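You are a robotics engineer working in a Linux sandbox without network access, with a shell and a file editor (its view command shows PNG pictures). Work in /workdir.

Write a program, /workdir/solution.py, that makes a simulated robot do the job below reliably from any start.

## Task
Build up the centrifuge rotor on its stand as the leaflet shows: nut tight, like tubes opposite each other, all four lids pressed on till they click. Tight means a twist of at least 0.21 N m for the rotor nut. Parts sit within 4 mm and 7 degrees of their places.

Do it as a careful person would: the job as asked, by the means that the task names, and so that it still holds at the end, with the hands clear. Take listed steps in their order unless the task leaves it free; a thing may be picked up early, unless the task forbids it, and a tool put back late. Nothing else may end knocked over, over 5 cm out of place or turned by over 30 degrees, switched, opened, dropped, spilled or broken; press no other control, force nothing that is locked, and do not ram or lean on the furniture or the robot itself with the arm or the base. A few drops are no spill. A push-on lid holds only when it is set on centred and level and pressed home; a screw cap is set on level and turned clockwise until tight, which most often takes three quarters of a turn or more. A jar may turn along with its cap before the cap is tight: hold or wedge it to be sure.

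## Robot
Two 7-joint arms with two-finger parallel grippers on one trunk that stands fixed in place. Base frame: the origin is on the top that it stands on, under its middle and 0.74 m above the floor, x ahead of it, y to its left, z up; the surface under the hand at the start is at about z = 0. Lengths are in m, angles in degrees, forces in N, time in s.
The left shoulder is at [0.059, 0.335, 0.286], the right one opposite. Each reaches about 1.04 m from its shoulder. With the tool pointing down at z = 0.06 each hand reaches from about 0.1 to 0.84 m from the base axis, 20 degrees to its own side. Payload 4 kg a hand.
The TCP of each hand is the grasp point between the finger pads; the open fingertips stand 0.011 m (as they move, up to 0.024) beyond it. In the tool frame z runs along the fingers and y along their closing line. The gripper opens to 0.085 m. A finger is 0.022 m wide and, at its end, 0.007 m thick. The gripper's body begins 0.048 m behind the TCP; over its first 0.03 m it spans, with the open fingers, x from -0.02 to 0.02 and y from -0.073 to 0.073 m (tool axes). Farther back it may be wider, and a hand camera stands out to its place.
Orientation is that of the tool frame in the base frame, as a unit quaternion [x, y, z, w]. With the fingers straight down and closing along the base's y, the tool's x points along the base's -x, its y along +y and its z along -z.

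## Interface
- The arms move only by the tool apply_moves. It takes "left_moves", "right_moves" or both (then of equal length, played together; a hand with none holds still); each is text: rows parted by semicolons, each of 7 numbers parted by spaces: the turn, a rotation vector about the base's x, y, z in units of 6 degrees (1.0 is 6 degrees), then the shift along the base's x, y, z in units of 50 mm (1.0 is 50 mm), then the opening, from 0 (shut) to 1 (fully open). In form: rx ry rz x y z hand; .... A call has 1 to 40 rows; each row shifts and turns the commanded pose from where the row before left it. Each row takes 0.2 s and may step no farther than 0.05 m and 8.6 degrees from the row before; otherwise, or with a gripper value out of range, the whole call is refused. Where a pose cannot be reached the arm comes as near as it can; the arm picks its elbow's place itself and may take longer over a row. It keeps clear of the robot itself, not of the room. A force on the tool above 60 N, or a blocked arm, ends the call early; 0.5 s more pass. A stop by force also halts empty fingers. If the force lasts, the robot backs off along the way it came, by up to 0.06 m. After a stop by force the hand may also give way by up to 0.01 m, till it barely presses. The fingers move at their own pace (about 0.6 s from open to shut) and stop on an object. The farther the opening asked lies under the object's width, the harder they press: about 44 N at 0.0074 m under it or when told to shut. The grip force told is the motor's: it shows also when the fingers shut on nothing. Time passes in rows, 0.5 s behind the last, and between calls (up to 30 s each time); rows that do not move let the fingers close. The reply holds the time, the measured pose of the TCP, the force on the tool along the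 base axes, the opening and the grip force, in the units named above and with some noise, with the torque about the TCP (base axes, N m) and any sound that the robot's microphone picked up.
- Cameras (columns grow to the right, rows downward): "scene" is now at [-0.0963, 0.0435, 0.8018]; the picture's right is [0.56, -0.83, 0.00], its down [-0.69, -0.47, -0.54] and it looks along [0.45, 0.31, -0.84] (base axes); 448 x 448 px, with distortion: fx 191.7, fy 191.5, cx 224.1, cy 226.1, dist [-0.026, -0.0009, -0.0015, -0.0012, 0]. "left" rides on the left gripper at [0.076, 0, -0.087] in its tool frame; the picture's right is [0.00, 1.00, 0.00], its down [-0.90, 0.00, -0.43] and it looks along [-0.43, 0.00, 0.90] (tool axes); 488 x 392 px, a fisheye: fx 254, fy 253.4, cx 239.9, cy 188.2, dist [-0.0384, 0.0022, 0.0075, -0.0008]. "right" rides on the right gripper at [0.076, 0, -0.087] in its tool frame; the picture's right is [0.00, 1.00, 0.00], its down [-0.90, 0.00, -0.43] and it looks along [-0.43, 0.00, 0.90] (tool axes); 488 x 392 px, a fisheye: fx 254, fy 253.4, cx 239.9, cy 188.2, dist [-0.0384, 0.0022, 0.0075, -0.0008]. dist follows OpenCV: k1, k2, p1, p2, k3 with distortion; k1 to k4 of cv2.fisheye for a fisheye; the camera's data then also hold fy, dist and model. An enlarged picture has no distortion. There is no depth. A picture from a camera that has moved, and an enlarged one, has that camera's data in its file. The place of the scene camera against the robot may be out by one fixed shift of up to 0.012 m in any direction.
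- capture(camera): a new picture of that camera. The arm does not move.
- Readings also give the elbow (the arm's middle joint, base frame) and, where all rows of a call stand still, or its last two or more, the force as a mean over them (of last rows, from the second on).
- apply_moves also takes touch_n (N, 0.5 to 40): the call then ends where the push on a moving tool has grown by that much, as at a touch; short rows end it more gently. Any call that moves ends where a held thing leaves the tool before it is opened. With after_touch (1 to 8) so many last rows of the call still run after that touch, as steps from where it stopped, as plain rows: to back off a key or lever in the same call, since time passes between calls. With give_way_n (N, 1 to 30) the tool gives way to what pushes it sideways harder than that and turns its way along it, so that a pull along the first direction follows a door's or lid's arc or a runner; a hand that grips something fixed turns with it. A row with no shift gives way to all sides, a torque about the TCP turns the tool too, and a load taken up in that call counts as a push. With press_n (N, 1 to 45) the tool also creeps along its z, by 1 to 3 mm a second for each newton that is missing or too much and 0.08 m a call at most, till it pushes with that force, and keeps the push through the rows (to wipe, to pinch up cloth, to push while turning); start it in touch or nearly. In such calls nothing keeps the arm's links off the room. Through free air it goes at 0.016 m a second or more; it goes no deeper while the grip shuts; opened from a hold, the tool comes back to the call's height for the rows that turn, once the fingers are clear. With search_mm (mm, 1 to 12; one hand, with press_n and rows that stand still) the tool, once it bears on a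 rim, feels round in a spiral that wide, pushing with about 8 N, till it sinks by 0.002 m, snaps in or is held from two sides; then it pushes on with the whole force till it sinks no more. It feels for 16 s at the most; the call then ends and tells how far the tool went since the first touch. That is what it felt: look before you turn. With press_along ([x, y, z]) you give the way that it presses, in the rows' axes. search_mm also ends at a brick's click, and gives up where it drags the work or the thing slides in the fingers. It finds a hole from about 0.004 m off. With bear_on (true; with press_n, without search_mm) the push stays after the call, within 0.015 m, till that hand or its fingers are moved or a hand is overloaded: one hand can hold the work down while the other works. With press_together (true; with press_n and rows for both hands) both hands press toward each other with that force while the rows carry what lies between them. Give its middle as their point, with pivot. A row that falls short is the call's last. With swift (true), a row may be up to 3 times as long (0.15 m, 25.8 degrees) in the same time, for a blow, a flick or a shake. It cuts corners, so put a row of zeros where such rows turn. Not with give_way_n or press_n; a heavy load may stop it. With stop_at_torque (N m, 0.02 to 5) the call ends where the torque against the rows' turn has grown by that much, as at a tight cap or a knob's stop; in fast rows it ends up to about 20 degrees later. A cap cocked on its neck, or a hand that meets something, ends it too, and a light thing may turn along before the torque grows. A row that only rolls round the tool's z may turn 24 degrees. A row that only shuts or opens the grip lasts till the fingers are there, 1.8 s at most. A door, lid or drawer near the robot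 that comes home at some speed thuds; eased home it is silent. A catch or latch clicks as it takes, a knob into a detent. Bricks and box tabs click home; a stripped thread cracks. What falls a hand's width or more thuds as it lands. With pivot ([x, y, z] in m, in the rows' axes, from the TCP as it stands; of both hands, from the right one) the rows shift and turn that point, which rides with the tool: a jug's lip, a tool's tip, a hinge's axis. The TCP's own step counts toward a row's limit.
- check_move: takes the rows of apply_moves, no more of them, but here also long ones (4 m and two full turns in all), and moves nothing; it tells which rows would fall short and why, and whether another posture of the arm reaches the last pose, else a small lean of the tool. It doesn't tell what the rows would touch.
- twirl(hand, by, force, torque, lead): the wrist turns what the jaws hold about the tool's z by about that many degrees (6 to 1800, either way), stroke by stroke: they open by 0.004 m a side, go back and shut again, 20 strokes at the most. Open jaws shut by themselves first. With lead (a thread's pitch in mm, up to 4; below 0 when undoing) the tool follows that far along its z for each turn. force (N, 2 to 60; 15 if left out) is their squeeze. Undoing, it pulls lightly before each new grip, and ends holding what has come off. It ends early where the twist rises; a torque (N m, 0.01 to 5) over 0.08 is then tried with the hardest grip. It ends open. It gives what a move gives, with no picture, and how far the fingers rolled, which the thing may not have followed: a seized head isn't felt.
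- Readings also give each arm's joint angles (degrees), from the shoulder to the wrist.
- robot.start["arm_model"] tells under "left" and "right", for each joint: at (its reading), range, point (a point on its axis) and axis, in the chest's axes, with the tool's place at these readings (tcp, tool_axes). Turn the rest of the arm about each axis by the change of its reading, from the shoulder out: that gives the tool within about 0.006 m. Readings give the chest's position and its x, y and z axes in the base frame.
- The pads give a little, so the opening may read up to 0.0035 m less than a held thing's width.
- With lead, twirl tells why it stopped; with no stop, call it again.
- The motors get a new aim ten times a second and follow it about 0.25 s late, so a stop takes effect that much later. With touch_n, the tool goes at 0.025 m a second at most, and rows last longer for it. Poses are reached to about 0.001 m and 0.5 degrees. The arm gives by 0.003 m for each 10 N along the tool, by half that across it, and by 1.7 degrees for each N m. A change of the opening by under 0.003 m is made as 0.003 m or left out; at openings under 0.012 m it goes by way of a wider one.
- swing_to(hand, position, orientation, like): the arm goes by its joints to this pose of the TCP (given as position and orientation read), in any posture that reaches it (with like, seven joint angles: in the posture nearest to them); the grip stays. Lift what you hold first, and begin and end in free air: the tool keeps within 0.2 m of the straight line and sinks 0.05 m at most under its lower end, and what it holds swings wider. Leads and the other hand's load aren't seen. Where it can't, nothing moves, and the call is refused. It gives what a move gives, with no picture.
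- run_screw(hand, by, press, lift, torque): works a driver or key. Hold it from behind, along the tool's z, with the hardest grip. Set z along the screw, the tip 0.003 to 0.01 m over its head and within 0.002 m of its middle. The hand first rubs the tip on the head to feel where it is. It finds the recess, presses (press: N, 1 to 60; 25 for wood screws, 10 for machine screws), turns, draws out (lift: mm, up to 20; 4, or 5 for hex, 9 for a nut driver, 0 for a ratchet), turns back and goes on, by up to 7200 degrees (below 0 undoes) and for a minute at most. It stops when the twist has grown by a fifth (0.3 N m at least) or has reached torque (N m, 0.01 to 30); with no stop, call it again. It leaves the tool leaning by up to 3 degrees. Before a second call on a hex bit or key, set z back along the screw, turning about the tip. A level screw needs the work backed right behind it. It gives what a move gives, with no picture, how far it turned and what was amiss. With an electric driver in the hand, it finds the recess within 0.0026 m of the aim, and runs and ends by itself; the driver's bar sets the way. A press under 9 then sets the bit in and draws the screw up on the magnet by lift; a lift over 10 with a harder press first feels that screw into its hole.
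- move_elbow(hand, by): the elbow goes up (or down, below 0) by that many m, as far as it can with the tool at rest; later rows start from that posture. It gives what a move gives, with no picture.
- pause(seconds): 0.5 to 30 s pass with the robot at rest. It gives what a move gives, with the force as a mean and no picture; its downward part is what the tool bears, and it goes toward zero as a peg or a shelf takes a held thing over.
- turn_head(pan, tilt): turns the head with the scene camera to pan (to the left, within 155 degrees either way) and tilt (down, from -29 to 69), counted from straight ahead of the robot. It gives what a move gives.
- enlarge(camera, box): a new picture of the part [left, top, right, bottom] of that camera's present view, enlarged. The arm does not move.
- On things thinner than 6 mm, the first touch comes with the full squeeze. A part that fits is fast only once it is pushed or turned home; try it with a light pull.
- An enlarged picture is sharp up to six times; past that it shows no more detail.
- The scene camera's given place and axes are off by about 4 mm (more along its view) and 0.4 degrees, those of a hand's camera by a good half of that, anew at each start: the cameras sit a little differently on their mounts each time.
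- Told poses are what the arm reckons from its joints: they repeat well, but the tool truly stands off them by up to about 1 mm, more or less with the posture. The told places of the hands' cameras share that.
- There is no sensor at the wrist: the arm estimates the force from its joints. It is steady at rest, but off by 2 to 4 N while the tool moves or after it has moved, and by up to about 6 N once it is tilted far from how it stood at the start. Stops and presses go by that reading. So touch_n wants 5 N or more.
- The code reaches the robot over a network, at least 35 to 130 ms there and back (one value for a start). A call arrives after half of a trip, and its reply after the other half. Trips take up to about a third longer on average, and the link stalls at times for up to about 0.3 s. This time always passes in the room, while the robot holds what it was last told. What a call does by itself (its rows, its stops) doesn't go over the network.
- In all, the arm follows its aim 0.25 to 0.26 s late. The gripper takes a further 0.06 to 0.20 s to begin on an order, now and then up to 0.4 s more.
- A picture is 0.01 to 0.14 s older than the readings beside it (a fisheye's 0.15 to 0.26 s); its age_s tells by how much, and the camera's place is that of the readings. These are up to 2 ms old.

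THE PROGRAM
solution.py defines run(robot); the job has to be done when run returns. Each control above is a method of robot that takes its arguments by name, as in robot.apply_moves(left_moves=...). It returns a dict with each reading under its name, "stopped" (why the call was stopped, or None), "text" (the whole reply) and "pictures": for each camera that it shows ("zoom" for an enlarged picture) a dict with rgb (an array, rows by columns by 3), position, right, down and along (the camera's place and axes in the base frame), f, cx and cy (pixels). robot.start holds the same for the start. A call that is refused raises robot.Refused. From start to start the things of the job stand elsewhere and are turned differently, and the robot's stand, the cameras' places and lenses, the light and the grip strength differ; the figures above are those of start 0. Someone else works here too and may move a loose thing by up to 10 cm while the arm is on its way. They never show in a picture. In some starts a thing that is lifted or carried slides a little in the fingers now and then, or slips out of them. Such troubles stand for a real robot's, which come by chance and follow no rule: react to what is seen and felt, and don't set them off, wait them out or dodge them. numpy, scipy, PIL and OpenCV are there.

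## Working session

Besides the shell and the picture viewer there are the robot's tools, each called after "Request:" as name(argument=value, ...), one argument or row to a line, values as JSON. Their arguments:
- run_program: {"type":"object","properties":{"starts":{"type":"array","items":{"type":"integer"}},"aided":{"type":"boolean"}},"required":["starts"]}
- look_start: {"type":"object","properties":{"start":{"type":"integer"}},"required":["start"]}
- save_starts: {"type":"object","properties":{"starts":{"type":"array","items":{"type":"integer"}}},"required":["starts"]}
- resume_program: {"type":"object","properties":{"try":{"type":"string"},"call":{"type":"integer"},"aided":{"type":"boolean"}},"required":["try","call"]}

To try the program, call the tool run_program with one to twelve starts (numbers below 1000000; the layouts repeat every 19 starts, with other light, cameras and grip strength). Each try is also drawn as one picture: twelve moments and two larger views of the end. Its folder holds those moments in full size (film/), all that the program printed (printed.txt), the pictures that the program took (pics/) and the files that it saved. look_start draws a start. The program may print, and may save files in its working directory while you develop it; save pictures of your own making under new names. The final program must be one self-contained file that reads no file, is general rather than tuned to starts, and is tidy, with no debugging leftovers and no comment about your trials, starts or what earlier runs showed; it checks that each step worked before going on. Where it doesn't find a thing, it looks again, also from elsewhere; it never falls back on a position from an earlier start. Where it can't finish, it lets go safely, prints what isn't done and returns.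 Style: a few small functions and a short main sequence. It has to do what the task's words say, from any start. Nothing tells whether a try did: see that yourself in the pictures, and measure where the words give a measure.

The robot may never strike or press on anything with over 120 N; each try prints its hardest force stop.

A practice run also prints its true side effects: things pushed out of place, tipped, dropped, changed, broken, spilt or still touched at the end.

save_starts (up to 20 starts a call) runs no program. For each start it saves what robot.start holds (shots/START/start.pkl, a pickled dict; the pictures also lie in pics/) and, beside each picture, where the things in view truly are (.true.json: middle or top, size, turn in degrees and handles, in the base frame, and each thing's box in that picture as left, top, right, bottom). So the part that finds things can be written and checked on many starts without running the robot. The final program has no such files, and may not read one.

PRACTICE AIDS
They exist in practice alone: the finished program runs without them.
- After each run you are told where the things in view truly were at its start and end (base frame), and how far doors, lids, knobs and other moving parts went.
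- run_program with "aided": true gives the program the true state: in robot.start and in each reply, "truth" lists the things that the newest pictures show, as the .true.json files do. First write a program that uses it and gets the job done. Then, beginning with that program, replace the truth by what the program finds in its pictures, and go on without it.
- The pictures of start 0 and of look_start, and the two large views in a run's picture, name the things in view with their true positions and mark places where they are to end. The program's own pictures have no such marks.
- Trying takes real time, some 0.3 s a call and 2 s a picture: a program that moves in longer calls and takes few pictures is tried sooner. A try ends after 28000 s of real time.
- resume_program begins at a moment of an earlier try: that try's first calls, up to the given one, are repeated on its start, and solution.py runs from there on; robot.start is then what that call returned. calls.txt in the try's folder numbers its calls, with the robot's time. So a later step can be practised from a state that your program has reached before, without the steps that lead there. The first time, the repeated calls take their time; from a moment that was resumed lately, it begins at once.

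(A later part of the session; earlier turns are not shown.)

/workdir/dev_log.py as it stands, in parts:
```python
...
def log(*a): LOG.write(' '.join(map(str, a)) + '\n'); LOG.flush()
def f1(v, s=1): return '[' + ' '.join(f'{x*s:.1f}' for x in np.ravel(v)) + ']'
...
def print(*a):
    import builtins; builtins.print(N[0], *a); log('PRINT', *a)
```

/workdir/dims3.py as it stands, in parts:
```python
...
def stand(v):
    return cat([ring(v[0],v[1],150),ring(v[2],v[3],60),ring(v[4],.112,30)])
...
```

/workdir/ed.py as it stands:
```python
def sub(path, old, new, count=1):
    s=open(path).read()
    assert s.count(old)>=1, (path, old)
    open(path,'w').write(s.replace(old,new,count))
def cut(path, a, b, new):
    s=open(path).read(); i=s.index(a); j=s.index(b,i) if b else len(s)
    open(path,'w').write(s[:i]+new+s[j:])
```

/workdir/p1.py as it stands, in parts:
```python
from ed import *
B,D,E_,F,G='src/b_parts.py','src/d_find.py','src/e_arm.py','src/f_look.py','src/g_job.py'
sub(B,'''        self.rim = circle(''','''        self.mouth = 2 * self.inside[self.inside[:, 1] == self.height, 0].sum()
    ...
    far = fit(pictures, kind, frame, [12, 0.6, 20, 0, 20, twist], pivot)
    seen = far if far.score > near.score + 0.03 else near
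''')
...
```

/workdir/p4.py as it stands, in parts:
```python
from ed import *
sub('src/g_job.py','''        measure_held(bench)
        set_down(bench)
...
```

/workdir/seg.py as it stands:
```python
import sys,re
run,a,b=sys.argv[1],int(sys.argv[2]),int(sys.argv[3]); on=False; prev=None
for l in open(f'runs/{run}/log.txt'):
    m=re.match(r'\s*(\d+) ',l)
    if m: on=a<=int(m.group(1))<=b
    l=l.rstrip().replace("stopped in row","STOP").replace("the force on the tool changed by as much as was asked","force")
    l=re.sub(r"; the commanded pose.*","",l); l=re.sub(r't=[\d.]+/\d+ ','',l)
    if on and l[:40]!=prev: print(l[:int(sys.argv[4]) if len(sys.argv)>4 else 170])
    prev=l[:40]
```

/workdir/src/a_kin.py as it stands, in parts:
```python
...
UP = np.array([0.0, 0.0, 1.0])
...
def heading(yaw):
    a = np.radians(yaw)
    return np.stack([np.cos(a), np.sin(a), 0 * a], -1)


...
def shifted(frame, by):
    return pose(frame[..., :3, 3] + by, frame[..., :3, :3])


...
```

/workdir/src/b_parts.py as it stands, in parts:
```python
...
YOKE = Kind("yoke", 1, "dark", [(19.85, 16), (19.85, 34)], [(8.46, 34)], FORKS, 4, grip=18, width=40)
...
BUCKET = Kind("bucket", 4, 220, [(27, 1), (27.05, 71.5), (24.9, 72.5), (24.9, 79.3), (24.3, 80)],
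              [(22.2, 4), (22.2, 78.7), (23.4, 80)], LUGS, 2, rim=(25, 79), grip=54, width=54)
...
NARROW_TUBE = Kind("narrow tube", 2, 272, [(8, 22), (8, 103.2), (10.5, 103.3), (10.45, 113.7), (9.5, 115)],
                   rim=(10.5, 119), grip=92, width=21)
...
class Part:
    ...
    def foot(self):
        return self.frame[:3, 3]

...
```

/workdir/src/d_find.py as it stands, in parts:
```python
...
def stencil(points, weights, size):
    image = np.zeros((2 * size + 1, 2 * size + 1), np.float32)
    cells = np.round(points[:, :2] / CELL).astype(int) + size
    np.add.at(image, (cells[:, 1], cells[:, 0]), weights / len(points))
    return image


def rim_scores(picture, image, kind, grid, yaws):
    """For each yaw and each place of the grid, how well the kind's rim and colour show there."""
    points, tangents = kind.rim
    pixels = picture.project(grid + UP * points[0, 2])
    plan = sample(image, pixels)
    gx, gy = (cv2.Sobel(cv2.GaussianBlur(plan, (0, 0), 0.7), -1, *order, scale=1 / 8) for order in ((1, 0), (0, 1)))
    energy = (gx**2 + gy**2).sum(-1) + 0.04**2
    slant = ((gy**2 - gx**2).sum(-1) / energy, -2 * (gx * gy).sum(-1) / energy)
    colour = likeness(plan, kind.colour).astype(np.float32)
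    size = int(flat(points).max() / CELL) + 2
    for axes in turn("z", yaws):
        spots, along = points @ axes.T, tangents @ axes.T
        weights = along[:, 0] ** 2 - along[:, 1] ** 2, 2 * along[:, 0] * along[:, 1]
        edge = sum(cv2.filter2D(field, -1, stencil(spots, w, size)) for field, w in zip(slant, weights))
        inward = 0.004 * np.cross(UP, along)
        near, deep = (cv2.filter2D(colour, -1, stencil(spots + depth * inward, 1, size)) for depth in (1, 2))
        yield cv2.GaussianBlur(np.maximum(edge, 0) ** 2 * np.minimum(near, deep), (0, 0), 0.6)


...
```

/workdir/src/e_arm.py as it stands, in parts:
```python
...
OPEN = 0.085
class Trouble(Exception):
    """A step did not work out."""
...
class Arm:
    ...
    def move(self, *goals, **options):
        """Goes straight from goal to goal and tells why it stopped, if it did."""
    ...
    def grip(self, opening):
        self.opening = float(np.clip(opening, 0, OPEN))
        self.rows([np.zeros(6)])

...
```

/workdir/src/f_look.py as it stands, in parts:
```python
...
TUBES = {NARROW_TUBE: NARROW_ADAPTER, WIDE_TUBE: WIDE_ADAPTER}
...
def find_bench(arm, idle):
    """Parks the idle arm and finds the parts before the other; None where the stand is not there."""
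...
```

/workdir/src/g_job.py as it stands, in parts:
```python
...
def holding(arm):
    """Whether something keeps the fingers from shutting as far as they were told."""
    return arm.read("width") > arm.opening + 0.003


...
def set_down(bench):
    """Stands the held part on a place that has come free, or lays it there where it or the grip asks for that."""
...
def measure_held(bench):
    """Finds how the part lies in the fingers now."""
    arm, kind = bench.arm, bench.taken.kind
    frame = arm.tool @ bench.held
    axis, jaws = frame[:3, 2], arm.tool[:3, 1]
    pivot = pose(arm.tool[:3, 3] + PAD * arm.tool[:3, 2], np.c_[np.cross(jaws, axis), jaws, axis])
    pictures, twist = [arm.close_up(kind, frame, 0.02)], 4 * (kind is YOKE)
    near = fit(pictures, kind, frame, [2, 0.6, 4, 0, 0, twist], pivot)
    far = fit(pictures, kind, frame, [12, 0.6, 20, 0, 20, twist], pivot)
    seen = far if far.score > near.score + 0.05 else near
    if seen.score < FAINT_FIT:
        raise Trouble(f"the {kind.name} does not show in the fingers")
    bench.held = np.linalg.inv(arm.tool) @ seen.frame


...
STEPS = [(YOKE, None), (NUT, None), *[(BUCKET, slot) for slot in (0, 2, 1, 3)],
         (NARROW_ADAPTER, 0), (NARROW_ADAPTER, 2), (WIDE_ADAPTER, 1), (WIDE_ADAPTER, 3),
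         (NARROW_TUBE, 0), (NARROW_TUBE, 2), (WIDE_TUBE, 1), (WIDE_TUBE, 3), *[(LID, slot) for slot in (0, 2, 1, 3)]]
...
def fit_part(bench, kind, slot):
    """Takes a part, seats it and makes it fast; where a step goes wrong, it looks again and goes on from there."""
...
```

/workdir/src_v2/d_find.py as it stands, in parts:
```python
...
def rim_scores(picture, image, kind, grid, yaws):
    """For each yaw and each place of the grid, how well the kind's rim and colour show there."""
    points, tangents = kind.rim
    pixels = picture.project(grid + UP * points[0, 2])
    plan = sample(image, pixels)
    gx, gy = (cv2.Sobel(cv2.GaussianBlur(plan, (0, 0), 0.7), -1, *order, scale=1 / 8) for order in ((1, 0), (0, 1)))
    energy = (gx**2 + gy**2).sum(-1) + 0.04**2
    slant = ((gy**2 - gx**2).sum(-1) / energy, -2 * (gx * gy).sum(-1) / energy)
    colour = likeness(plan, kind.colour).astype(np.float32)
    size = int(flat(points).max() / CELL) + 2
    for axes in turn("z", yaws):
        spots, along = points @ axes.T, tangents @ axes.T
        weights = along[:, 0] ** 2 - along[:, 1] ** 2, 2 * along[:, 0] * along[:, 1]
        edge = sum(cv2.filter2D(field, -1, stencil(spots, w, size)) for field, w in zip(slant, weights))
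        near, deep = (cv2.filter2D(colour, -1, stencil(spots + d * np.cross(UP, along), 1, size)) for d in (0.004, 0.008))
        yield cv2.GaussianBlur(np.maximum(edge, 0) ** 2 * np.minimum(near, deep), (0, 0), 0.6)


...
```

```bash
cd /workdir && cat > p5.py <<'EOF'
from ed import *
sub('src/g_job.py','near.score + 0.03 else near','near.score + 0.05 else near')
sub('src/d_find.py','''        near, deep = (cv2.filter2D(colour, -1, stencil(spots + d * np.cross(UP, along), 1, size)) for d in (0.004, 0.008))
''','''        inward = 0.004 * np.cross(UP, along)
        near, deep = (cv2.filter2D(colour, -1, stencil(spots + depth * inward, 1, size)) for depth in (1, 2))
''')
EOF
python p5.py; cat > x_force.py <<'EOF'

_lift = lift_out; DROP = [None]
def lift_out(bench):
    if DROP[0] is None: return _lift(bench)
    h, DROP[0] = DROP[0], None
    arm, kind, o = bench.arm, bench.taken.kind, bench.arm.opening
    if h < .16: arm.move(shifted(arm.tool, (h + .05 * (kind is NARROW_TUBE)) * UP))
    else: _lift(bench)
    log('DROP', kind.name, round(h, 3), f1((arm.tool @ bench.held)[:3, 3], 1e3)); print('DROP', kind.name, round(h, 2))
    arm.opening = min(kind.width + .02, OPEN); arm.move(shifted(arm.tool, .03 * UP + .02 * heading(h * 1e5))); arm.grip(o)
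    raise Trouble('forced drop')

def run(robot):
    arms = [Arm(robot, side) for side in ("left", "right")][::1 if robot.start["head pan, tilt"][0] > 0 else -1]
    bench = find_bench(*arms)
    rng = np.random.default_rng(int(abs(bench.stand.foot[0]) * 1e7))
    drops = set(rng.choice(18, 5, replace=False).tolist())
    for i, (kind, slot) in enumerate(STEPS):
        need = None if kind is YOKE else (YOKE, None) if slot is None or kind is BUCKET else (TUBES.get(kind, BUCKET), slot)
        if need and need not in bench.fitted: continue
        DROP[0] = rng.uniform(.07, .19) if i in drops else None
        if not fit_part(bench, kind, slot):
            print('FAILED', kind.name)
            with suppress(Trouble):
                if bench.taken and holding(bench.arm): set_down(bench)
            bench.taken = None
    print('fitted', len(bench.fitted))
EOF
./build.sh dev x_force.py
```

```text
(no output)
```

Request:
run_program(
  starts=[71,72,73],
  aided=true,
)

```text
start 71: the program ran to its end; ended at 3307 s after 1371 calls; force stops 0; side effects: none; picture: runs/031_start71/film.png
truly, at the start (base frame, m): rotor stand middle [0.6, 0.324, 0.056], turned 179.0 degrees; rotor yoke middle [0.866, 0.289, 0.017], turned -71.0 degrees; rotor bucket middle [0.502, 0.48, 0.04], turned -90.0 degrees; wide tube adapter middle [0.597, 0.478, 0.044], turned -13.0 degrees; wide harvest tube middle [0.447, 0.412, 0.058], turned -117.0 degrees; rotor bucket middle [0.403, 0.518, 0.04], turned -123.0 degrees; narrow tube adapter middle [0.899, 0.46, 0.044], turned -171.0 degrees; narrow harvest tube middle [0.421, 0.305, 0.063], turned -173.0 degrees; rotor bucket middle [0.285, 0.514, 0.04], turned 91.0 degrees; wide tube adapter middle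 [0.614, 0.57, 0.044], turned -41.0 degrees; wide harvest tube middle [0.306, 0.169, 0.058], turned -174.0 degrees; rotor bucket middle [0.316, 0.402, 0.04], turned -94.0 degrees; narrow tube adapter middle [0.673, 0.482, 0.044], turned 86.0 degrees; narrow harvest tube middle [0.357, 0.297, 0.063], turned -173.0 degrees; rotor nut middle [0.392, 0.368, 0.009], turned -172.0 degrees; bucket lid middle [0.193, 0.428, 0.03], turned 143.0 degrees
truly, at the end (base frame, m): rotor stand middle [0.6, 0.324, 0.056], turned 179.0 degrees; rotor yoke middle [0.599, 0.324, 0.078], turned -20.0 degrees; rotor bucket middle [0.571, 0.251, 0.053], turned -110.0 degrees; wide tube adapter middle [0.673, 0.297, 0.061], turned -119.0 degrees; rotor bucket middle [0.627, 0.397, 0.053], turned -110.0 degrees; narrow tube adapter middle [0.571, 0.251, 0.061], turned -142.0 degrees; narrow harvest tube middle [0.473, 0.387, 0.009], turned -7.0 degrees; rotor bucket middle [0.526, 0.35, 0.053], turned -20.0 degrees; wide tube adapter middle [0.526, 0.35, 0.061], turned -59.0 degrees; rotor bucket middle [0.673, 0.296, 0.053], turned -20.0 degrees; narrow tube adapter middle [0.628, 0.396, 0.061], turned 99.0 degrees; rotor nut middle [0.6, 0.324, 0.104], turned -156.0 degrees; bucket lid middle [0.571, 0.251, 0.116], turned -124.0 degrees; bucket lid middle [0.627, 0.397, 0.116], turned -125.0 degrees; bucket lid middle [0.526, 0.35, 0.116], turned -120.0 degrees; bucket lid middle [0.673, 0.296, 0.115], turned 154.0 degrees
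76 Looking again: the hand fell short (stopped in row 2 (left hand): the force on the tool changed by as much as was asked; the commanded pose now lies on the row's line, as far along as the tool got)
250 DROP bucket 0.1
252 Looking again: forced drop
341 Looking again: the bucket is not where it was
497 DROP wide adapter 0.17
499 Looking again: forced drop
572 DROP narrow tube 0.09
574 Looking again: forced drop
641 Looking again: no narrow tube can be taken
681 Looking again: no narrow tube can be taken
721 Looking again: no narrow tube can be taken
761 Looking again: no narrow tube can be taken
801 Looking again: no narrow tube can be taken
841 Looking again: no narrow tube can be taken
881 Looking again: no narrow tube can be taken
921 Looking again: no narrow tube can be taken
961 Looking again: no narrow tube can be taken
1001 Looking again: no narrow tube can be taken
1001 FAILED narrow tube
1062 DROP lid 0.18
1064 Looking again: forced drop
1211 DROP lid 0.11
1213 Looking again: forced drop
1371 fitted 17

start 72: the program ran to its end; ended at 5334 s after 1898 calls; force stops 0; side effects: none; picture: runs/031_start72/film.png
truly, at the start (base frame, m): rotor stand middle [0.59, 0.313, 0.056], turned 178.0 degrees; rotor yoke middle [0.834, 0.264, 0.017], turned -176.0 degrees; rotor bucket middle [0.339, 0.435, 0.04], turned -72.0 degrees; wide tube adapter middle [0.759, 0.423, 0.044], turned -114.0 degrees; wide harvest tube middle [0.364, 0.355, 0.058], turned -46.0 degrees; rotor bucket middle [0.46, 0.489, 0.04], turned 170.0 degrees; narrow tube adapter middle [0.593, 0.487, 0.044], turned 124.0 degrees; narrow harvest tube middle [0.407, 0.254, 0.063], turned 180.0 degrees; rotor bucket middle [0.238, 0.201, 0.04], turned -91.0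 degrees; wide tube adapter middle [0.687, 0.563, 0.044], turned -145.0 degrees; wide harvest tube middle [0.278, 0.336, 0.058], turned -174.0 degrees; rotor bucket middle [0.171, 0.342, 0.04], turned 97.0 degrees; narrow tube adapter middle [0.682, 0.469, 0.044], turned 0.0 degrees; narrow harvest tube middle [0.343, 0.254, 0.063], turned 180.0 degrees; rotor nut middle [0.762, 0.503, 0.009], turned -99.0 degrees; bucket lid middle [0.479, 0.591, 0.03], turned -162.0 degrees
truly, at the end (base frame, m): rotor stand middle [0.59, 0.313, 0.056], turned 178.0 degrees; rotor yoke middle [0.59, 0.313, 0.079], turned 156.0 degrees; rotor bucket middle [0.518, 0.344, 0.054], turned -23.0 degrees; wide tube adapter middle [0.759, 0.423, 0.044], turned -114.0 degrees; wide harvest tube middle [0.295, 0.377, 0.016], turned -128.0 degrees; rotor bucket middle [0.661, 0.283, 0.054], turned 157.0 degrees; narrow tube adapter middle [0.662, 0.283, 0.062], turned 90.0 degrees; rotor bucket middle [0.622, 0.385, 0.052], turned 67.0 degrees; wide tube adapter middle [0.622, 0.385, 0.06], turned -158.0 degrees; rotor bucket middle [0.361, 0.312, 0.033], turned 98.0 degrees; narrow tube adapter middle [0.519, 0.344, 0.062], turned -117.0 degrees; bucket lid middle [0.662, 0.284, 0.116], turned 166.0 degrees; bucket lid middle [0.519, 0.345, 0.116], turned 27.0 degrees; bucket lid middle [0.622, 0.385, 0.114], turned -133.0 degrees; bucket lid middle [0.864, 0.472, 0.028], turned 31.0 degrees; tube holder middle [0.376, 0.226, 0.023], turned -180.0 degrees
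81 DROP nut 0.18
83 Looking again: forced drop
121 Looking again: no nut can be taken
146 Looking again: no nut can be taken
171 Looking again: no nut can be taken
196 Looking again: no nut can be taken
221 Looking again: no nut can be taken
246 Looking again: no nut can be taken
271 Looking again: no nut can be taken
296 Looking again: no nut can be taken
321 Looking again: no nut can be taken
321 FAILED nut
364 Looking again: the bucket has slipped out
445 DROP bucket 0.17
447 Looking again: forced drop
571 Looking again: no bucket can be taken
626 Looking again: the hand fell short (stopped in row 2 (left hand): the force on the tool changed by as much as was asked; the commanded pose now lies on the row's line, as far along as the tool got)
677 Looking again: no bucket can be taken
741 Looking again: no bucket can be taken
781 Looking again: no bucket can be taken
821 Looking again: no bucket can be taken
885 Looking again: no bucket can be taken
925 Looking again: no bucket can be taken
989 Looking again: no bucket can be taken
1029 Looking again: no bucket can be taken
1029 FAILED bucket
1064 DROP narrow adapter 0.17
1066 Looking again: forced drop
1137 Looking again: the narrow adapter has slipped out
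1220 Looking again: the bucket is not where it was
1452 Looking again: the lid has slipped out
1898 fitted 13

start 73: the program ran to its end; ended at 3795 s after 1519 calls; force stops 0; side effects: none; picture: runs/031_start73/film.png
truly, at the start (base frame, m): rotor stand middle [0.49, -0.128, 0.056], turned 0.0 degrees; rotor yoke middle [0.234, -0.059, 0.017], turned -7.0 degrees; rotor bucket middle [0.678, -0.339, 0.04], turned 93.0 degrees; wide tube adapter middle [0.338, -0.219, 0.044], turned 102.0 degrees; wide harvest tube middle [0.558, 0.027, 0.058], turned 93.0 degrees; rotor bucket middle [0.724, -0.263, 0.04], turned 88.0 degrees; narrow tube adapter middle [0.6, -0.373, 0.044], turned 163.0 degrees; narrow harvest tube middle [0.66, -0.045, 0.063], turned -7.0 degrees; rotor bucket middle [0.539, -0.3, 0.04], turned -85.0 degrees; wide tube adapter middle [0.23, -0.325, 0.044], turned 6.0 degrees; wide harvest tube middle [0.821, -0.136, 0.058], turned 44.0 degrees; rotor bucket middle [0.714, -0.165, 0.04], turned -26.0 degrees; narrow tube adapter middle [0.084, -0.234, 0.044], turned 162.0 degrees; narrow harvest tube middle [0.724, -0.053, 0.063], turned -7.0 degrees; rotor nut middle [0.47, -0.382, 0.009], turned 149.0 degrees; bucket lid middle [0.774, -0.348, 0.03], turned 174.0 degrees
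truly, at the end (base frame, m): rotor stand middle [0.49, -0.128, 0.056], turned 0.0 degrees; rotor yoke middle [0.49, -0.128, 0.078], turned 10.0 degrees; rotor bucket middle [0.567, -0.116, 0.053], turned -170.0 degrees; wide tube adapter middle [0.477, -0.052, 0.061], turned 130.0 degrees; wide harvest tube middle [0.505, -0.206, 0.079], turned -140.0 degrees; rotor bucket middle [0.413, -0.142, 0.053], turned -169.0 degrees; narrow tube adapter middle [0.567, -0.116, 0.061], turned -160.0 degrees; narrow harvest tube middle [0.567, -0.116, 0.079], turned 4.0 degrees; rotor bucket middle [0.477, -0.052, 0.053], turned -80.0 degrees; wide tube adapter middle [0.504, -0.206, 0.061], turned -95.0 degrees; wide harvest tube middle [0.477, -0.052, 0.079], turned -54.0 degrees; rotor bucket middle [0.504, -0.206, 0.053], turned -80.0 degrees; narrow tube adapter middle [0.412, -0.142, 0.061], turned 22.0 degrees; narrow harvest tube middle [0.412, -0.143, 0.079], turned 23.0 degrees; rotor nut middle [0.49, -0.128, 0.104], turned -154.0 degrees; bucket lid middle [0.567, -0.116, 0.116], turned -166.0 degrees
53 DROP yoke 0.17
55 Looking again: forced drop
126 Looking again: the nut is not between the fingers
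252 DROP bucket 0.08
254 Looking again: forced drop
378 Looking again: the bucket is not gripped as it should be
473 Looking again: the narrow adapter has slipped out
625 DROP narrow tube 0.14
627 Looking again: forced drop
773 DROP wide tube 0.15
775 Looking again: forced drop
822 Looking again: the wide tube has slipped out
899 Looking again: the wide adapter is not where it was
984 Looking again: no wide tube can be taken
1021 Looking again: no wide tube can be taken
1058 Looking again: no wide tube can be taken
1095 Looking again: no wide tube can be taken
1132 Looking again: no wide tube can be taken
1169 Looking again: no wide tube can be taken
1234 Looking again: swing_to was refused: it found no way there; nothing moved
1238 Looking again: the wide adapter is not where it was
1245 Looking again: the wide adapter is not where it was
1398 DROP lid 0.13
1400 Looking again: forced drop
1519 fitted 18
```

```bash
cd /workdir && python seg.py 031_start71 68 80 150; echo; python seg.py 031_start71 250 345 150 | grep -v "swing\|apply  \|STOCK" ; echo; python seg.py 031_start71 572 642 150 | grep -v "swing\|apply  \|STOCK"
```

```text
68 apply  p=[595.6 270.7 220.4] F=[0.1 -1.3 -0.3] w=85.1
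   69 fit yoke 2v score 0.54 foot [598.3 324.1 60.8] d=[-0.3 0.2 -0.2][0.0 0.0 -0.1] truth-fit [0.7 -0.1 0.2] tilt 0
70 apply  p=[594.9 270.9 310.2] F=[-0.9 -1.1 -1.1] w=85.1
PLAN nut direct h=25 at [390.0 366.5 9.0] tilt 0 yaw 100 pitch 5 roll 0
71 swing  p=[392.2 353.4 309.7] F=[0.6 -1.4 0.3] w=85.1 q=[-54, 12, -64, 100, 16, 77, -114]
72 apply  p=[390.3 365.2 164.9] F=[1.7 -1.3 -0.1] w=85.1
   74 fit nut score 0.57 foot [390.8 368.0 0.0] d=[0.8 1.5 0.0][0.0 0.0 0.0] truth-fit [1.2 -0.0 0.0] tilt 0
75 apply  p=[390.8 366.6 51.9] F=[0.3 -1.0 -1.5] w=44.0
76 apply {'touch_n': 8} p=[392.1 367.2 41.0] F=[0.3 -1.4 1.0] w=44.0  ["STOP 2 (left hand): force
PRINT Looking again: the hand fell short (STOP 2 (left hand): force
77 apply  p=[391.6 367.1 180.9] F=[0.3 -1.1 -0.9] w=44.0
78 apply  p=[393.9 356.3 310.2] F=[-0.6 -0.7 -1.4] w=44.0
79 apply  p=[394.0 356.3 310.0] F=[-0.5 -0.7 -1.4] w=85.1
80 swing  p=[155.1 150.0 336.4] F=[0.5 -1.0 -0.8] w=85.1 q=[80, -18, -3, 117, 14, 79, -86]

DROP bucket 0.105 [314.3 401.8 104.9]
PRINT DROP bucket 0.1
PRINT Looking again: forced drop
EXAMINE [160.0 441.5 0.0] ['bucket', 'lid']
  -> ('lid', '[158.9 442.1 32.4]', 'tilt', 0, 'yaw', 45, 0.43) 50
EXAMINE [237.5 421.5 0.0] ['bucket']
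  -> ('bucket', '[233.2 417.3 27.0]', 'tilt', 90, 'yaw', -177, 0.39) 42
PLAN none []
PLAN bucket move h=29 at [233.2 417.3 27.0] tilt 90 yaw 3 pitch -15 roll 0
   306 fit bucket held score 0.38 foot [273.4 419.5 27.3] d=[0.2 0.6 0.0][0.0 -0.0 -0.2] truth-fit [1.6 0.2 -0.0] tilt 90
308 apply {'touch_n': 8} p=[244.8 418.0 37.1] F=[-0.5 -1.8 -0.1] w=66.4
   309 fit bucket held score 0.44 foot [274.8 416.6 28.0] d=[1.4 -3.0 0.7][-0.0 0.0 -0.0] truth-fit [0.2 0.1 -0.7] tilt 90
   312 fit bucket held score 0.43 foot [470.1 370.4 170.1] d=[-0.5 -0.2 -2.0][-0.0 -0.0 -0.0] truth-fit [-1.1 0.3 -0.8] tilt 90
   312 fit bucket held score 0.45 foot [468.5 370.4 169.1] d=[0.2 -0.2 -0.4][-0.0 -0.6 -0.0] truth-fit [0.5 0.3 -0.2] tilt 90
316 apply {'touch_n': 8} p=[281.2 522.2 36.9] F=[0.4 -1.4 0.4] w=53.2  ["STOP 7 (left hand): force
PLAN none []
PLAN bucket move h=36 at [285.0 514.0 27.0] tilt 90 yaw -60 pitch -22 roll 0
   323 fit bucket held score 0.52 foot [267.7 548.2 27.0] d=[2.5 -0.5 -0.0][0.0 0.0 -0.2] truth-fit [0.5 0.5 -0.0] tilt 90
325 apply {'touch_n': 8} p=[285.5 518.1 36.6] F=[-0.8 -1.7 -1.0] w=66.4
   326 fit bucket held score 0.42 foot [266.9 547.7 26.1] d=[-0.7 -0.5 -0.9][0.0 -0.0 -0.0] truth-fit [0.2 -0.0 0.9] tilt 90
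   329 fit bucket held score 0.48 foot [430.6 450.4 168.9] d=[-0.7 -0.9 0.9][-0.0 0.0 0.0] truth-fit [0.5 -0.7 0.1] tilt 90
335 apply {'touch_n': 8} p=[280.4 521.1 34.8] F=[-1.7 -1.8 -0.8] w=53.5  ["STOP 7 (left hand): force
PLAN bucket direct h=78 at [287.5 513.5 40.0] tilt 0 yaw 150 pitch 15 roll 0
   341 fit bucket score 0.04 foot [290.4 529.9 0.0] d=[-10.8 12.7 0.0][0.0 0.0 -7.5]
PRINT Looking again: the bucket is not where it was

DROP narrow tube 0.094 [418.1 305.6 148.7]
PRINT DROP narrow tube 0.09
PRINT Looking again: forced drop
EXAMINE [615.0 596.5 0.0] ['narrow tube']
  -> None 18
EXAMINE [470.0 384.0 0.0] ['narrow tube']
  -> ('narrow tube', '[472.7 385.9 9.7]', 'tilt', 88, 'yaw', 84, 0.3) 39
PLAN narrow tube direct h=113 at [355.0 296.5 57.5] tilt 0 yaw -10 pitch 0 roll 0
   619 fit narrow tube score 0.48 foot [355.9 296.6 5.2] d=[0.9 0.1 5.2][0.0 0.0 0.0] truth-fit [1.1 0.4 0.3] tilt 0
621 apply {'touch_n': 8} p=[356.1 297.0 119.2] F=[-0.9 -2.0 0.4] w=32.8
   622 fit narrow tube score 0.48 foot [355.6 297.1 4.8] d=[-0.3 0.5 -0.4][0.0 0.0 0.0] truth-fit [1.4 -0.1 0.7] tilt 0
   626 fit narrow adapter score 0.61 foot [626.1 396.3 17.0] d=[0.6 0.3 0.0][0.0 0.0 -0.0] truth-fit [0.9 -0.3 0.0] tilt 0
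   627 fit narrow tube held score 0.37 foot [565.7 386.6 169.5] d=[0.4 -0.2 -0.8][-0.0 0.0 -0.0] truth-fit [0.6 0.3 -0.0] tilt 0
629 apply {'touch_n': 10} p=[627.0 395.8 231.8] F=[-1.0 -1.3 1.3] w=19.9
   630 fit narrow tube held score 0.37 foot [626.3 396.6 117.2] d=[-0.3 -0.1 0.3][-0.0 0.0 0.0] truth-fit [0.6 0.7 0.3] tilt 0
631 apply {'touch_n': 10} p=[627.2 396.2 224.1] F=[0.5 -0.8 -0.8] w=19.9
632 apply {'touch_n': 10} p=[626.8 396.3 135.6] F=[-2.1 -1.7 7.2] w=19.9
   640 fit narrow tube 2v score 0.45 foot [626.9 396.0 21.4] d=[0.7 -0.6 0.4][0.0 0.0 0.0] truth-fit [1.1 1.0 0.1] tilt 0
PLAN none [('narrow tube', '[472.7 385.9 9.7]', 88)]
PRINT Looking again: no narrow tube can be taken
```

```bash
cd /workdir && python seg.py 031_start72 81 146 150 | grep -v "swing\|apply  \|STOCK"; echo;  python seg.py 031_start72 362 364 200;  python seg.py 031_start72 445 745 170 | grep -v "swing\|apply  \|STOCK"; echo; python seg.py 031_start72 1135 1137 200; python seg.py 031_start72 1450 1452 200
```

```text
DROP nut 0.181 [693.9 429.1 169.6]
PRINT DROP nut 0.18
PRINT Looking again: forced drop
EXAMINE [732.5 466.5 0.0] ['nut']
  -> ('nut', '[730.9 465.2 9.2]', 'tilt', 0, 'yaw', 1, 0.54) 39
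PLAN none [('nut', '[730.9 465.2 9.2]', 0)]
PRINT Looking again: no nut can be taken
PLAN none [('nut', '[730.9 465.2 9.2]', 0)]
PRINT Looking again: no nut can be taken

   362 fit bucket score 0.48 foot [237.2 200.9 -0.2] d=[0.2 0.0 -0.2][0.0 0.0 0.0] truth-fit [0.8 0.1 0.2] tilt 0
363 apply  p=[239.7 201.0 78.2] F=[-1.0 -2.1 0.6] w=54.0
364 apply  p=[245.8 202.9 223.1] F=[0.3 -1.0 -1.5] w=42.0  ['STOP 7 (left hand): the held thing left the tool
PRINT Looking again: the bucket has slipped out
DROP bucket 0.167 [414.3 323.5 169.9]
PRINT DROP bucket 0.17
PRINT Looking again: forced drop
EXAMINE [250.0 134.0 0.0] ['bucket', 'wide tube']
  -> ('bucket', '[245.7 138.0 27.0]', 'tilt', 90, 'yaw', -26, 0.39) 51
EXAMINE [330.0 331.5 0.0] ['bucket', 'wide tube']
  -> ('bucket', '[359.6 311.9 33.1]', 'tilt', 81, 'yaw', -171, 0.44) 48
EXAMINE [280.0 389.0 0.0] ['wide tube']
  -> ('wide tube', '[267.8 333.8 58.2]', 'tilt', 0, 'yaw', 5, 0.48) 34
EXAMINE [462.5 491.5 0.0] ['wide tube']
  -> None 10
EXAMINE [237.5 429.0 0.0] ['wide tube']
  -> ('wide tube', '[213.0 439.7 19.4]', 'tilt', 92, 'yaw', -38, 0.29) 31
PLAN none []
PLAN bucket move h=36 at [245.7 138.0 27.0] tilt 90 yaw -26 pitch -23 roll -0
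   528 fit bucket held score 0.49 foot [209.9 155.4 27.3] d=[0.1 -0.1 -0.0][-0.0 -0.0 -0.4] truth-fit [1.2 0.1 -0.0] tilt 90
530 apply {'touch_n': 8} p=[242.3 140.1 37.2] F=[1.2 -1.0 1.0] w=66.0
   531 fit bucket held score 0.46 foot [211.0 156.9 27.7] d=[1.1 1.5 0.3][-0.0 -0.0 0.0] truth-fit [0.1 0.6 -0.4] tilt 90
   534 fit bucket held score 0.47 foot [398.2 248.7 167.6] d=[-1.1 0.6 2.1][0.0 0.0 0.0] truth-fit [0.8 0.8 -0.2] tilt 90
538 apply {'touch_n': 8} p=[825.1 257.9 34.4] F=[1.1 -0.6 1.8] w=54.0  ['the left wrist leant on something, up to 19 N', "STOP 7 (left hand): force
PLAN bucket direct h=78 at [832.5 266.5 40.0] tilt 0 yaw 40 pitch 30 roll 0
   544 fit bucket score 0.58 foot [831.8 266.8 0.0] d=[-0.2 0.7 0.0][0.0 0.0 -60.6] truth-fit [1.2 0.2 -0.0] tilt 0
PLAN bucket direct h=78 at [831.8 266.8 40.0] tilt 0 yaw -10 pitch 20 roll 0
   549 fit bucket score 0.60 foot [832.0 267.3 0.0] d=[0.1 0.5 0.0][0.0 0.0 -0.6] truth-fit [1.0 -0.3 -0.0] tilt 0
551 apply {'touch_n': 8} p=[828.2 267.4 77.5] F=[-0.1 -0.7 2.3] w=66.5
   552 fit bucket score 0.49 foot [832.2 267.5 0.3] d=[0.1 0.3 0.3][0.0 0.0 0.0] truth-fit [0.8 -0.5 -0.3] tilt 0
   556 fit yoke score 0.51 foot [588.1 313.4 61.0] d=[-0.6 0.2 0.0][0.0 0.0 -0.1] truth-fit [0.9 -0.4 0.0] tilt 0
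   557 fit bucket held score 0.48 foot [558.5 409.1 169.7] d=[-0.3 0.8 -0.1][0.0 0.0 -0.0] truth-fit [1.4 -0.1 0.3] tilt 0
   557 fit bucket held score 0.49 foot [558.5 409.1 169.7] d=[-0.3 0.8 -0.0][0.0 -0.1 -0.0] truth-fit [1.4 -0.1 0.3] tilt 0
559 apply {'touch_n': 10} p=[615.7 386.8 165.0] F=[-0.8 -0.8 1.7] w=54.0
   560 fit bucket held score 0.51 foot [619.4 385.6 87.1] d=[-0.1 -0.7 0.0][-0.0 0.0 -0.0] truth-fit [0.6 -0.4 -0.1] tilt 0
561 apply {'touch_n': 10} p=[614.5 386.7 156.6] F=[1.7 -0.1 -0.7] w=54.0
562 apply {'touch_n': 10} p=[616.8 386.0 90.5] F=[0.2 -0.4 7.4] w=54.0
   570 fit bucket 2v score 0.53 foot [620.8 384.1 14.3] d=[1.7 -0.2 1.3][0.0 0.0 -0.1] truth-fit [0.2 -0.1 -1.3] tilt 0
PLAN none []
PLAN none [('bucket', '[359.6 311.9 33.1]', 81)]
PRINT Looking again: no bucket can be taken
EXAMINE [675.0 29.0 0.0] ['bucket', 'wide tube']
  -> ('bucket', '[668.9 28.0 28.7]', 'tilt', 82, 'yaw', 97, 0.26) 49
EXAMINE [340.0 334.0 0.0] ['wide tube']
  -> ('wide tube', '[266.4 332.7 58.1]', 'tilt', 2, 'yaw', 41, 0.43) 33
PLAN none []
PLAN bucket move h=36 at [668.9 28.0 28.7] tilt 82 yaw 97 pitch -15 roll 0
   624 fit bucket held score 0.20 foot [675.1 -10.3 23.4] d=[-2.5 0.4 0.0][-0.0 0.0 5.8]
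626 apply {'touch_n': 8} p=[670.9 24.7 76.0] F=[-0.3 2.0 1.8] w=64.3  ["STOP 2 (left hand): force
PRINT Looking again: the hand fell short (STOP 2 (left hand): force
EXAMINE [687.5 -3.5 0.0] ['bucket']
  -> None 45
EXAMINE [342.5 334.0 0.0] ['bucket']
  -> ('bucket', '[359.7 312.0 33.0]', 'tilt', 81, 'yaw', -171, 0.43) 44
PLAN none []
PLAN none [('bucket', '[359.7 312.0 33.0]', 81)]
PRINT Looking again: no bucket can be taken
EXAMINE [687.5 -3.5 0.0] ['bucket']
  -> None 39
EXAMINE [542.5 14.0 0.0] ['bucket']
  -> None 13
EXAMINE [702.5 -146.0 0.0] ['bucket']
  -> None 39
EXAMINE [340.0 334.0 0.0] ['bucket']
  -> ('bucket', '[359.5 311.9 33.3]', 'tilt', 81, 'yaw', -171, 0.44) 38
PLAN none []
PLAN none [('bucket', '[359.5 311.9 33.3]', 81)]
PRINT Looking again: no bucket can be taken

   1135 fit narrow adapter held score 0.43 foot [721.1 527.4 23.0] d=[0.0 0.1 0.7][-0.0 0.0 0.0] truth-fit [0.8 0.4 -0.4] tilt 90
1136 apply  p=[750.8 597.2 32.0] F=[-1.4 -1.8 3.0] w=42.7
1137 apply  p=[750.7 597.2 122.6] F=[-1.6 -0.9 1.4] w=31.2  ['STOP 5 (left hand): the held thing left the tool
PRINT Looking again: the narrow adapter has slipped out
   1450 fit lid score 0.55 foot [839.8 511.5 0.4] d=[0.5 0.0 0.4][0.0 0.0 0.0]
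1451 apply  p=[834.7 510.2 54.2] F=[-0.6 -0.3 3.1] w=55.2
1452 apply  p=[834.7 510.7 139.3] F=[-1.9 -0.7 0.5] w=44.4  ['STOP 4 (left hand): the held thing left the tool
PRINT Looking again: the lid has slipped out
```

```bash
cd /workdir && python seg.py 031_start71 341 400 150 | grep -A1 "EXAM"; echo; python seg.py 031_start73 773 1290 200 | grep  "EXAM\|->\|PLAN\|PRINT\|left the\|leant\|REFUS\|fit wide adapter"; grep -h -- "-> (" runs/0*/log.txt | awk -F"'" '{n=split($0,a,", "); split(a[n],b,")"); print $2, a[4], b[1]}' | sort | tr '\n' ';'
```

```text
EXAMINE [265.0 494.0 0.0] ['bucket']
368 swing  p=[220.1 494.0 335.8] F=[-0.5 -1.4 -0.6] w=85.1 q=[-63, -18, 1, 117, -14, 74, 67]

PRINT DROP wide tube 0.15
PRINT Looking again: forced drop
EXAMINE [620.0 -86.5 0.0] ['wide tube']
  -> ('wide tube', '[608.1 -35.3 15.9]', 'tilt', 89, 'yaw', -78, 0.37) 48
PLAN wide tube direct h=116 at [820.0 -136.5 57.5] tilt 0 yaw 10 pitch 25 roll 0
822 apply  p=[642.7 -132.1 286.9] F=[-1.4 1.0 -1.2] w=22.4  ['heard: thud', 'STOP 15 (right hand): the held thing left the tool
PRINT Looking again: the wide tube has slipped out
823 apply  p=[642.1 -132.6 304.8] F=[-1.2 2.0 0.8] w=22.4  ['STOP 1 (right hand): the held thing left the tool
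EXAMINE [675.0 -389.0 0.0] ['wide tube']
  -> ('wide tube', '[676.5 -392.3 16.1]', 'tilt', 89, 'yaw', -16, 0.42) 43
EXAMINE [620.0 -86.5 0.0] ['wide tube']
  -> ('wide tube', '[607.9 -35.3 16.5]', 'tilt', 89, 'yaw', -78, 0.38) 40
PLAN none [('wide tube', '[676.5 -392.3 16.1]', 89), ('wide tube', '[607.9 -35.3 16.5]', 89)]
PLAN wide tube move h=52 at [676.5 -392.3 16.1] tilt 89 yaw -16 pitch 1 roll 0
PLAN wide tube direct h=110 at [600.0 -371.5 17.0] tilt 90 yaw -100 pitch -20 roll 0
   898 fit wide adapter score 0.01 foot [476.6 -49.8 17.0] d=[0.6 -0.2 0.0][0.0 0.0 0.0] truth-fit [-0.6 -1.2 0.0] tilt 0
PRINT Looking again: the wide adapter is not where it was
901 REFUSED swing_to was refused: it found no way there; nothing moved
EXAMINE [605.0 -359.0 0.0] ['wide tube']
  -> ('wide tube', '[603.8 -359.6 58.0]', 'tilt', 0, 'yaw', 2, 0.55) 42
EXAMINE [620.0 -86.5 0.0] ['wide tube']
  -> ('wide tube', '[607.9 -35.3 16.1]', 'tilt', 89, 'yaw', -78, 0.38) 40
PLAN wide tube direct h=114 at [603.8 -359.6 58.0] tilt 0 yaw -1 pitch -0 roll 0
   969 fit wide adapter score 0.65 foot [475.5 -51.0 17.0] d=[-0.9 -0.7 0.0][0.0 0.0 0.0] truth-fit [0.5 0.0 0.0] tilt 0
PLAN none [('wide tube', '[607.9 -35.3 16.1]', 89)]
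PRINT Looking again: no wide tube can be taken
EXAMINE [620.0 -86.5 0.0] ['wide tube']
  -> ('wide tube', '[608.1 -35.2 15.6]', 'tilt', 89, 'yaw', -78, 0.37) 52
PLAN none [('wide tube', '[608.1 -35.2 15.6]', 89)]
PRINT Looking again: no wide tube can be taken
EXAMINE [620.0 -86.5 0.0] ['wide tube']
  -> ('wide tube', '[608.0 -35.3 16.0]', 'tilt', 89, 'yaw', -78, 0.38) 45
PLAN none [('wide tube', '[608.0 -35.3 16.0]', 89)]
PRINT Looking again: no wide tube can be taken
EXAMINE [617.5 -79.0 0.0] ['wide tube']
  -> ('wide tube', '[607.8 -35.2 16.0]', 'tilt', 89, 'yaw', -78, 0.37) 52
PLAN none [('wide tube', '[607.8 -35.2 16.0]', 89)]
PRINT Looking again: no wide tube can be taken
EXAMINE [617.5 -79.0 0.0] ['wide tube']
  -> ('wide tube', '[607.8 -35.4 15.8]', 'tilt', 89, 'yaw', -78, 0.37) 48
PLAN none [('wide tube', '[607.8 -35.4 15.8]', 89)]
PRINT Looking again: no wide tube can be taken
EXAMINE [620.0 -86.5 0.0] ['wide tube']
  -> ('wide tube', '[608.0 -35.3 15.8]', 'tilt', 89, 'yaw', -78, 0.38) 51
PLAN none [('wide tube', '[608.0 -35.3 15.8]', 89)]
PRINT Looking again: no wide tube can be taken
EXAMINE [620.0 -84.0 0.0] ['wide tube']
  -> ('wide tube', '[607.7 -35.2 16.3]', 'tilt', 89, 'yaw', -78, 0.37) 57
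PLAN none [('wide tube', '[607.7 -35.2 16.3]', 89)]
PLAN wide tube move h=22 at [607.7 -35.2 16.3] tilt 89 yaw 101 pitch -8 roll 10
PLAN wide tube direct h=110 at [600.0 -371.5 17.0] tilt 90 yaw -100 pitch -20 roll -0
1232 REFUSED swing_to was refused: it found no way there; nothing moved
1234 REFUSED swing_to was refused: it found no way there; nothing moved
PRINT Looking again: swing_to was refused: it found no way there; nothing moved
   1237 fit wide adapter score 0.01 foot [504.1 -204.5 17.0] d=[-0.1 -0.0 0.0][0.0 0.0 0.0] truth-fit [-0.1 -0.5 0.0] tilt 0
PRINT Looking again: the wide adapter is not where it was
1240 REFUSED swing_to was refused: it found no way there; nothing moved
   1244 fit wide adapter score 0.01 foot [504.3 -205.0 17.0] d=[0.3 0.2 0.0][0.0 0.0 0.0] truth-fit [-0.3 -0.0 0.0] tilt 0
PRINT Looking again: the wide adapter is not where it was
1247 REFUSED swing_to was refused: it found no way there; nothing moved
PLAN wide tube direct h=113 at [600.0 -371.5 57.5] tilt 0 yaw 0 pitch 0 roll 0
bucket 0 0.52;bucket 0 0.53;bucket 0 0.53;bucket 81 0.42;bucket 81 0.43;bucket 81 0.43;bucket 81 0.43;bucket 81 0.43;bucket 81 0.43;bucket 81 0.43;bucket 81 0.44;bucket 81 0.44;bucket 81 0.44;bucket 81 0.44;bucket 81 0.44;bucket 81 0.45;bucket 81 0.45;bucket 81 0.46;bucket 82 0.26;bucket 90 0.39;bucket 90 0.39;bucket 90 0.41;bucket 90 0.41;bucket 90 0.42;bucket 90 0.43;bucket 90 0.43;bucket 90 0.43;bucket 90 0.43;bucket 90 0.43;bucket 90 0.43;bucket 90 0.43;bucket 91 0.39;lid 0 0.43;lid 0 0.47;lid 180 0.45;lid 3 np.float64(0.28;lid 89 np.float64(0.4;lid 91 0.46;narrow adapter 0 0.65;narrow adapter 89 np.float64(0.42;narrow adapter 90 0.51;narrow adapter 91 0.49;narrow tube 2 0.48;narrow tube 86 0.29;narrow tube 86 0.3;narrow tube 88 0.3;narrow tube 88 0.3;narrow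 tube 88 0.3;narrow tube 88 0.3;narrow tube 88 0.31;narrow tube 88 0.31;narrow tube 88 0.31;narrow tube 88 0.31;narrow tube 89 0.3;narrow tube 89 0.3;nut 0 0.54;nut 0 0.6;nut 88 np.float64(0.25;wide adapter 90 0.51;wide tube 0 0.48;wide tube 0 0.55;wide tube 11 np.float64(0.33;wide tube 2 0.43;wide tube 88 0.41;wide tube 89 0.37;wide tube 89 0.37;wide tube 89 0.37;wide tube 89 0.37;wide tube 89 0.37;wide tube 89 0.38;wide tube 89 0.38;wide tube 89 0.38;wide tube 89 0.38;wide tube 89 0.41;wide tube 89 0.42;wide tube 92 0.29;yoke 0 0.57;
```

```bash
cd /workdir && python seg.py 031_start73 370 378 150;  python seg.py 031_start73 471 473 200; grep -h "leant" runs/0*/log.txt | cut -c1-150; python seg.py 031_start72 1137 1222 170 | grep  "EXAM\|->\|PLAN\|PRINT\|leant\|fit bucket"; python seg.py 031_start72 1452 1900 170 | grep  "EXAM\|->\|PLAN\|PRINT\|leant" | head -30
```

```text
370 swing  p=[212.1 -15.6 309.8] F=[-0.3 1.5 0.6] w=78.0 q=[76, 18, -2, 89, 15, 91, 40]
371 apply  p=[237.6 -59.8 176.7] F=[-0.4 1.7 1.3] w=78.0
   373 fit bucket held score 0.50 foot [253.4 -91.4 27.0] d=[-1.9 -0.4 0.0][0.0 -0.0 0.5] truth-fit [-1.1 -1.1 0.0] tilt 90
374 apply  p=[234.9 -59.9 96.0] F=[0.0 1.9 0.3] w=66.0
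375 apply {'touch_n': 8} p=[235.6 -60.8 36.6] F=[0.5 1.6 0.9] w=66.0
   376 fit bucket held score 0.46 foot [248.3 -92.4 27.0] d=[-5.1 -1.0 0.0][-0.0 0.0 -0.0] truth-fit [-1.0 -1.1 -0.0] tilt 90
377 apply  p=[235.6 -60.9 36.8] F=[0.1 1.1 1.1] w=60.1
378 apply  p=[235.6 -60.8 36.8] F=[0.6 1.5 0.3] w=66.0
PRINT Looking again: the bucket is not gripped as it should be
   471 fit narrow adapter score 0.58 foot [599.9 -372.5 0.0] d=[-0.1 -0.1 0.0][0.0 0.0 0.0] truth-fit [0.1 -0.5 -0.0] tilt 0
472 apply  p=[599.7 -372.6 87.8] F=[-0.1 0.7 0.2] w=42.9
473 apply  p=[580.2 -327.7 112.8] F=[0.5 0.7 0.0] w=31.2  ['STOP 5 (right hand): the held thing left the tool
PRINT Looking again: the narrow adapter has slipped out
538 apply {'touch_n': 8} t=1345.1/1257 p=[825.1 257.9 34.4] F=[1.1 -0.6 1.8] w=54.0  ['the left wrist leant on something, up to 19 N', "stopped in row
PRINT Looking again: the narrow adapter has slipped out
EXAMINE [690.0 -1.0 0.0] ['bucket', 'narrow adapter']
  -> None 34
EXAMINE [750.0 556.5 0.0] ['bucket', 'narrow adapter']
  -> ('narrow adapter', '[744.0 561.1 20.8]', 'tilt', 90, 'yaw', 71, 0.51) 48
EXAMINE [342.5 334.0 0.0] ['bucket']
  -> ('bucket', '[359.6 312.0 33.1]', 'tilt', 81, 'yaw', -172, 0.43) 45
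PLAN none [('narrow adapter', '[744.0 561.1 20.8]', 90)]
PLAN narrow adapter move h=77 at [744.0 561.1 20.8] tilt 90 yaw -109 pitch 0 roll -20
PLAN narrow adapter direct h=84 at [340.0 436.5 21.5] tilt 90 yaw 70 pitch -20 roll -0
   1219 fit bucket score 0.02 foot [515.1 340.1 13.0] d=[-4.5 -0.1 0.0][0.0 0.0 0.0] truth-fit [1.9 3.9 0.0] tilt 0
PRINT Looking again: the bucket is not where it was
PRINT Looking again: the lid has slipped out
EXAMINE [687.5 -1.0 0.0] ['bucket', 'wide tube', 'lid']
  -> None 60
EXAMINE [330.0 331.5 0.0] ['bucket', 'wide tube', 'lid']
  -> ('bucket', '[359.7 311.9 33.2]', 'tilt', 81, 'yaw', -171, 0.46) 59
EXAMINE [542.5 14.0 0.0] ['wide tube', 'lid']
  -> None 45
EXAMINE [670.0 -156.0 0.0] ['wide tube', 'lid']
  -> None 42
EXAMINE [610.0 -161.0 0.0] ['wide tube', 'lid']
  -> None 43
EXAMINE [820.0 36.5 0.0] ['wide tube', 'lid']
  -> None 41
EXAMINE [710.0 -156.0 0.0] ['wide tube', 'lid']
  -> None 49
EXAMINE [572.5 -38.5 0.0] ['wide tube', 'lid']
  -> None 47
EXAMINE [687.5 -1.0 0.0] ['bucket', 'wide tube', 'lid']
  -> None 68
EXAMINE [330.0 331.5 0.0] ['bucket', 'wide tube', 'lid']
  -> ('bucket', '[359.6 312.0 33.1]', 'tilt', 81, 'yaw', -171, 0.45) 67
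EXAMINE [542.5 14.0 0.0] ['wide tube', 'lid']
  -> None 48
EXAMINE [670.0 -156.0 0.0] ['wide tube', 'lid']
  -> None 44
EXAMINE [610.0 -161.0 0.0] ['wide tube', 'lid']
  -> None 44
EXAMINE [820.0 36.5 0.0] ['wide tube', 'lid']
  -> None 46
EXAMINE [572.5 -38.5 0.0] ['wide tube', 'lid']
```

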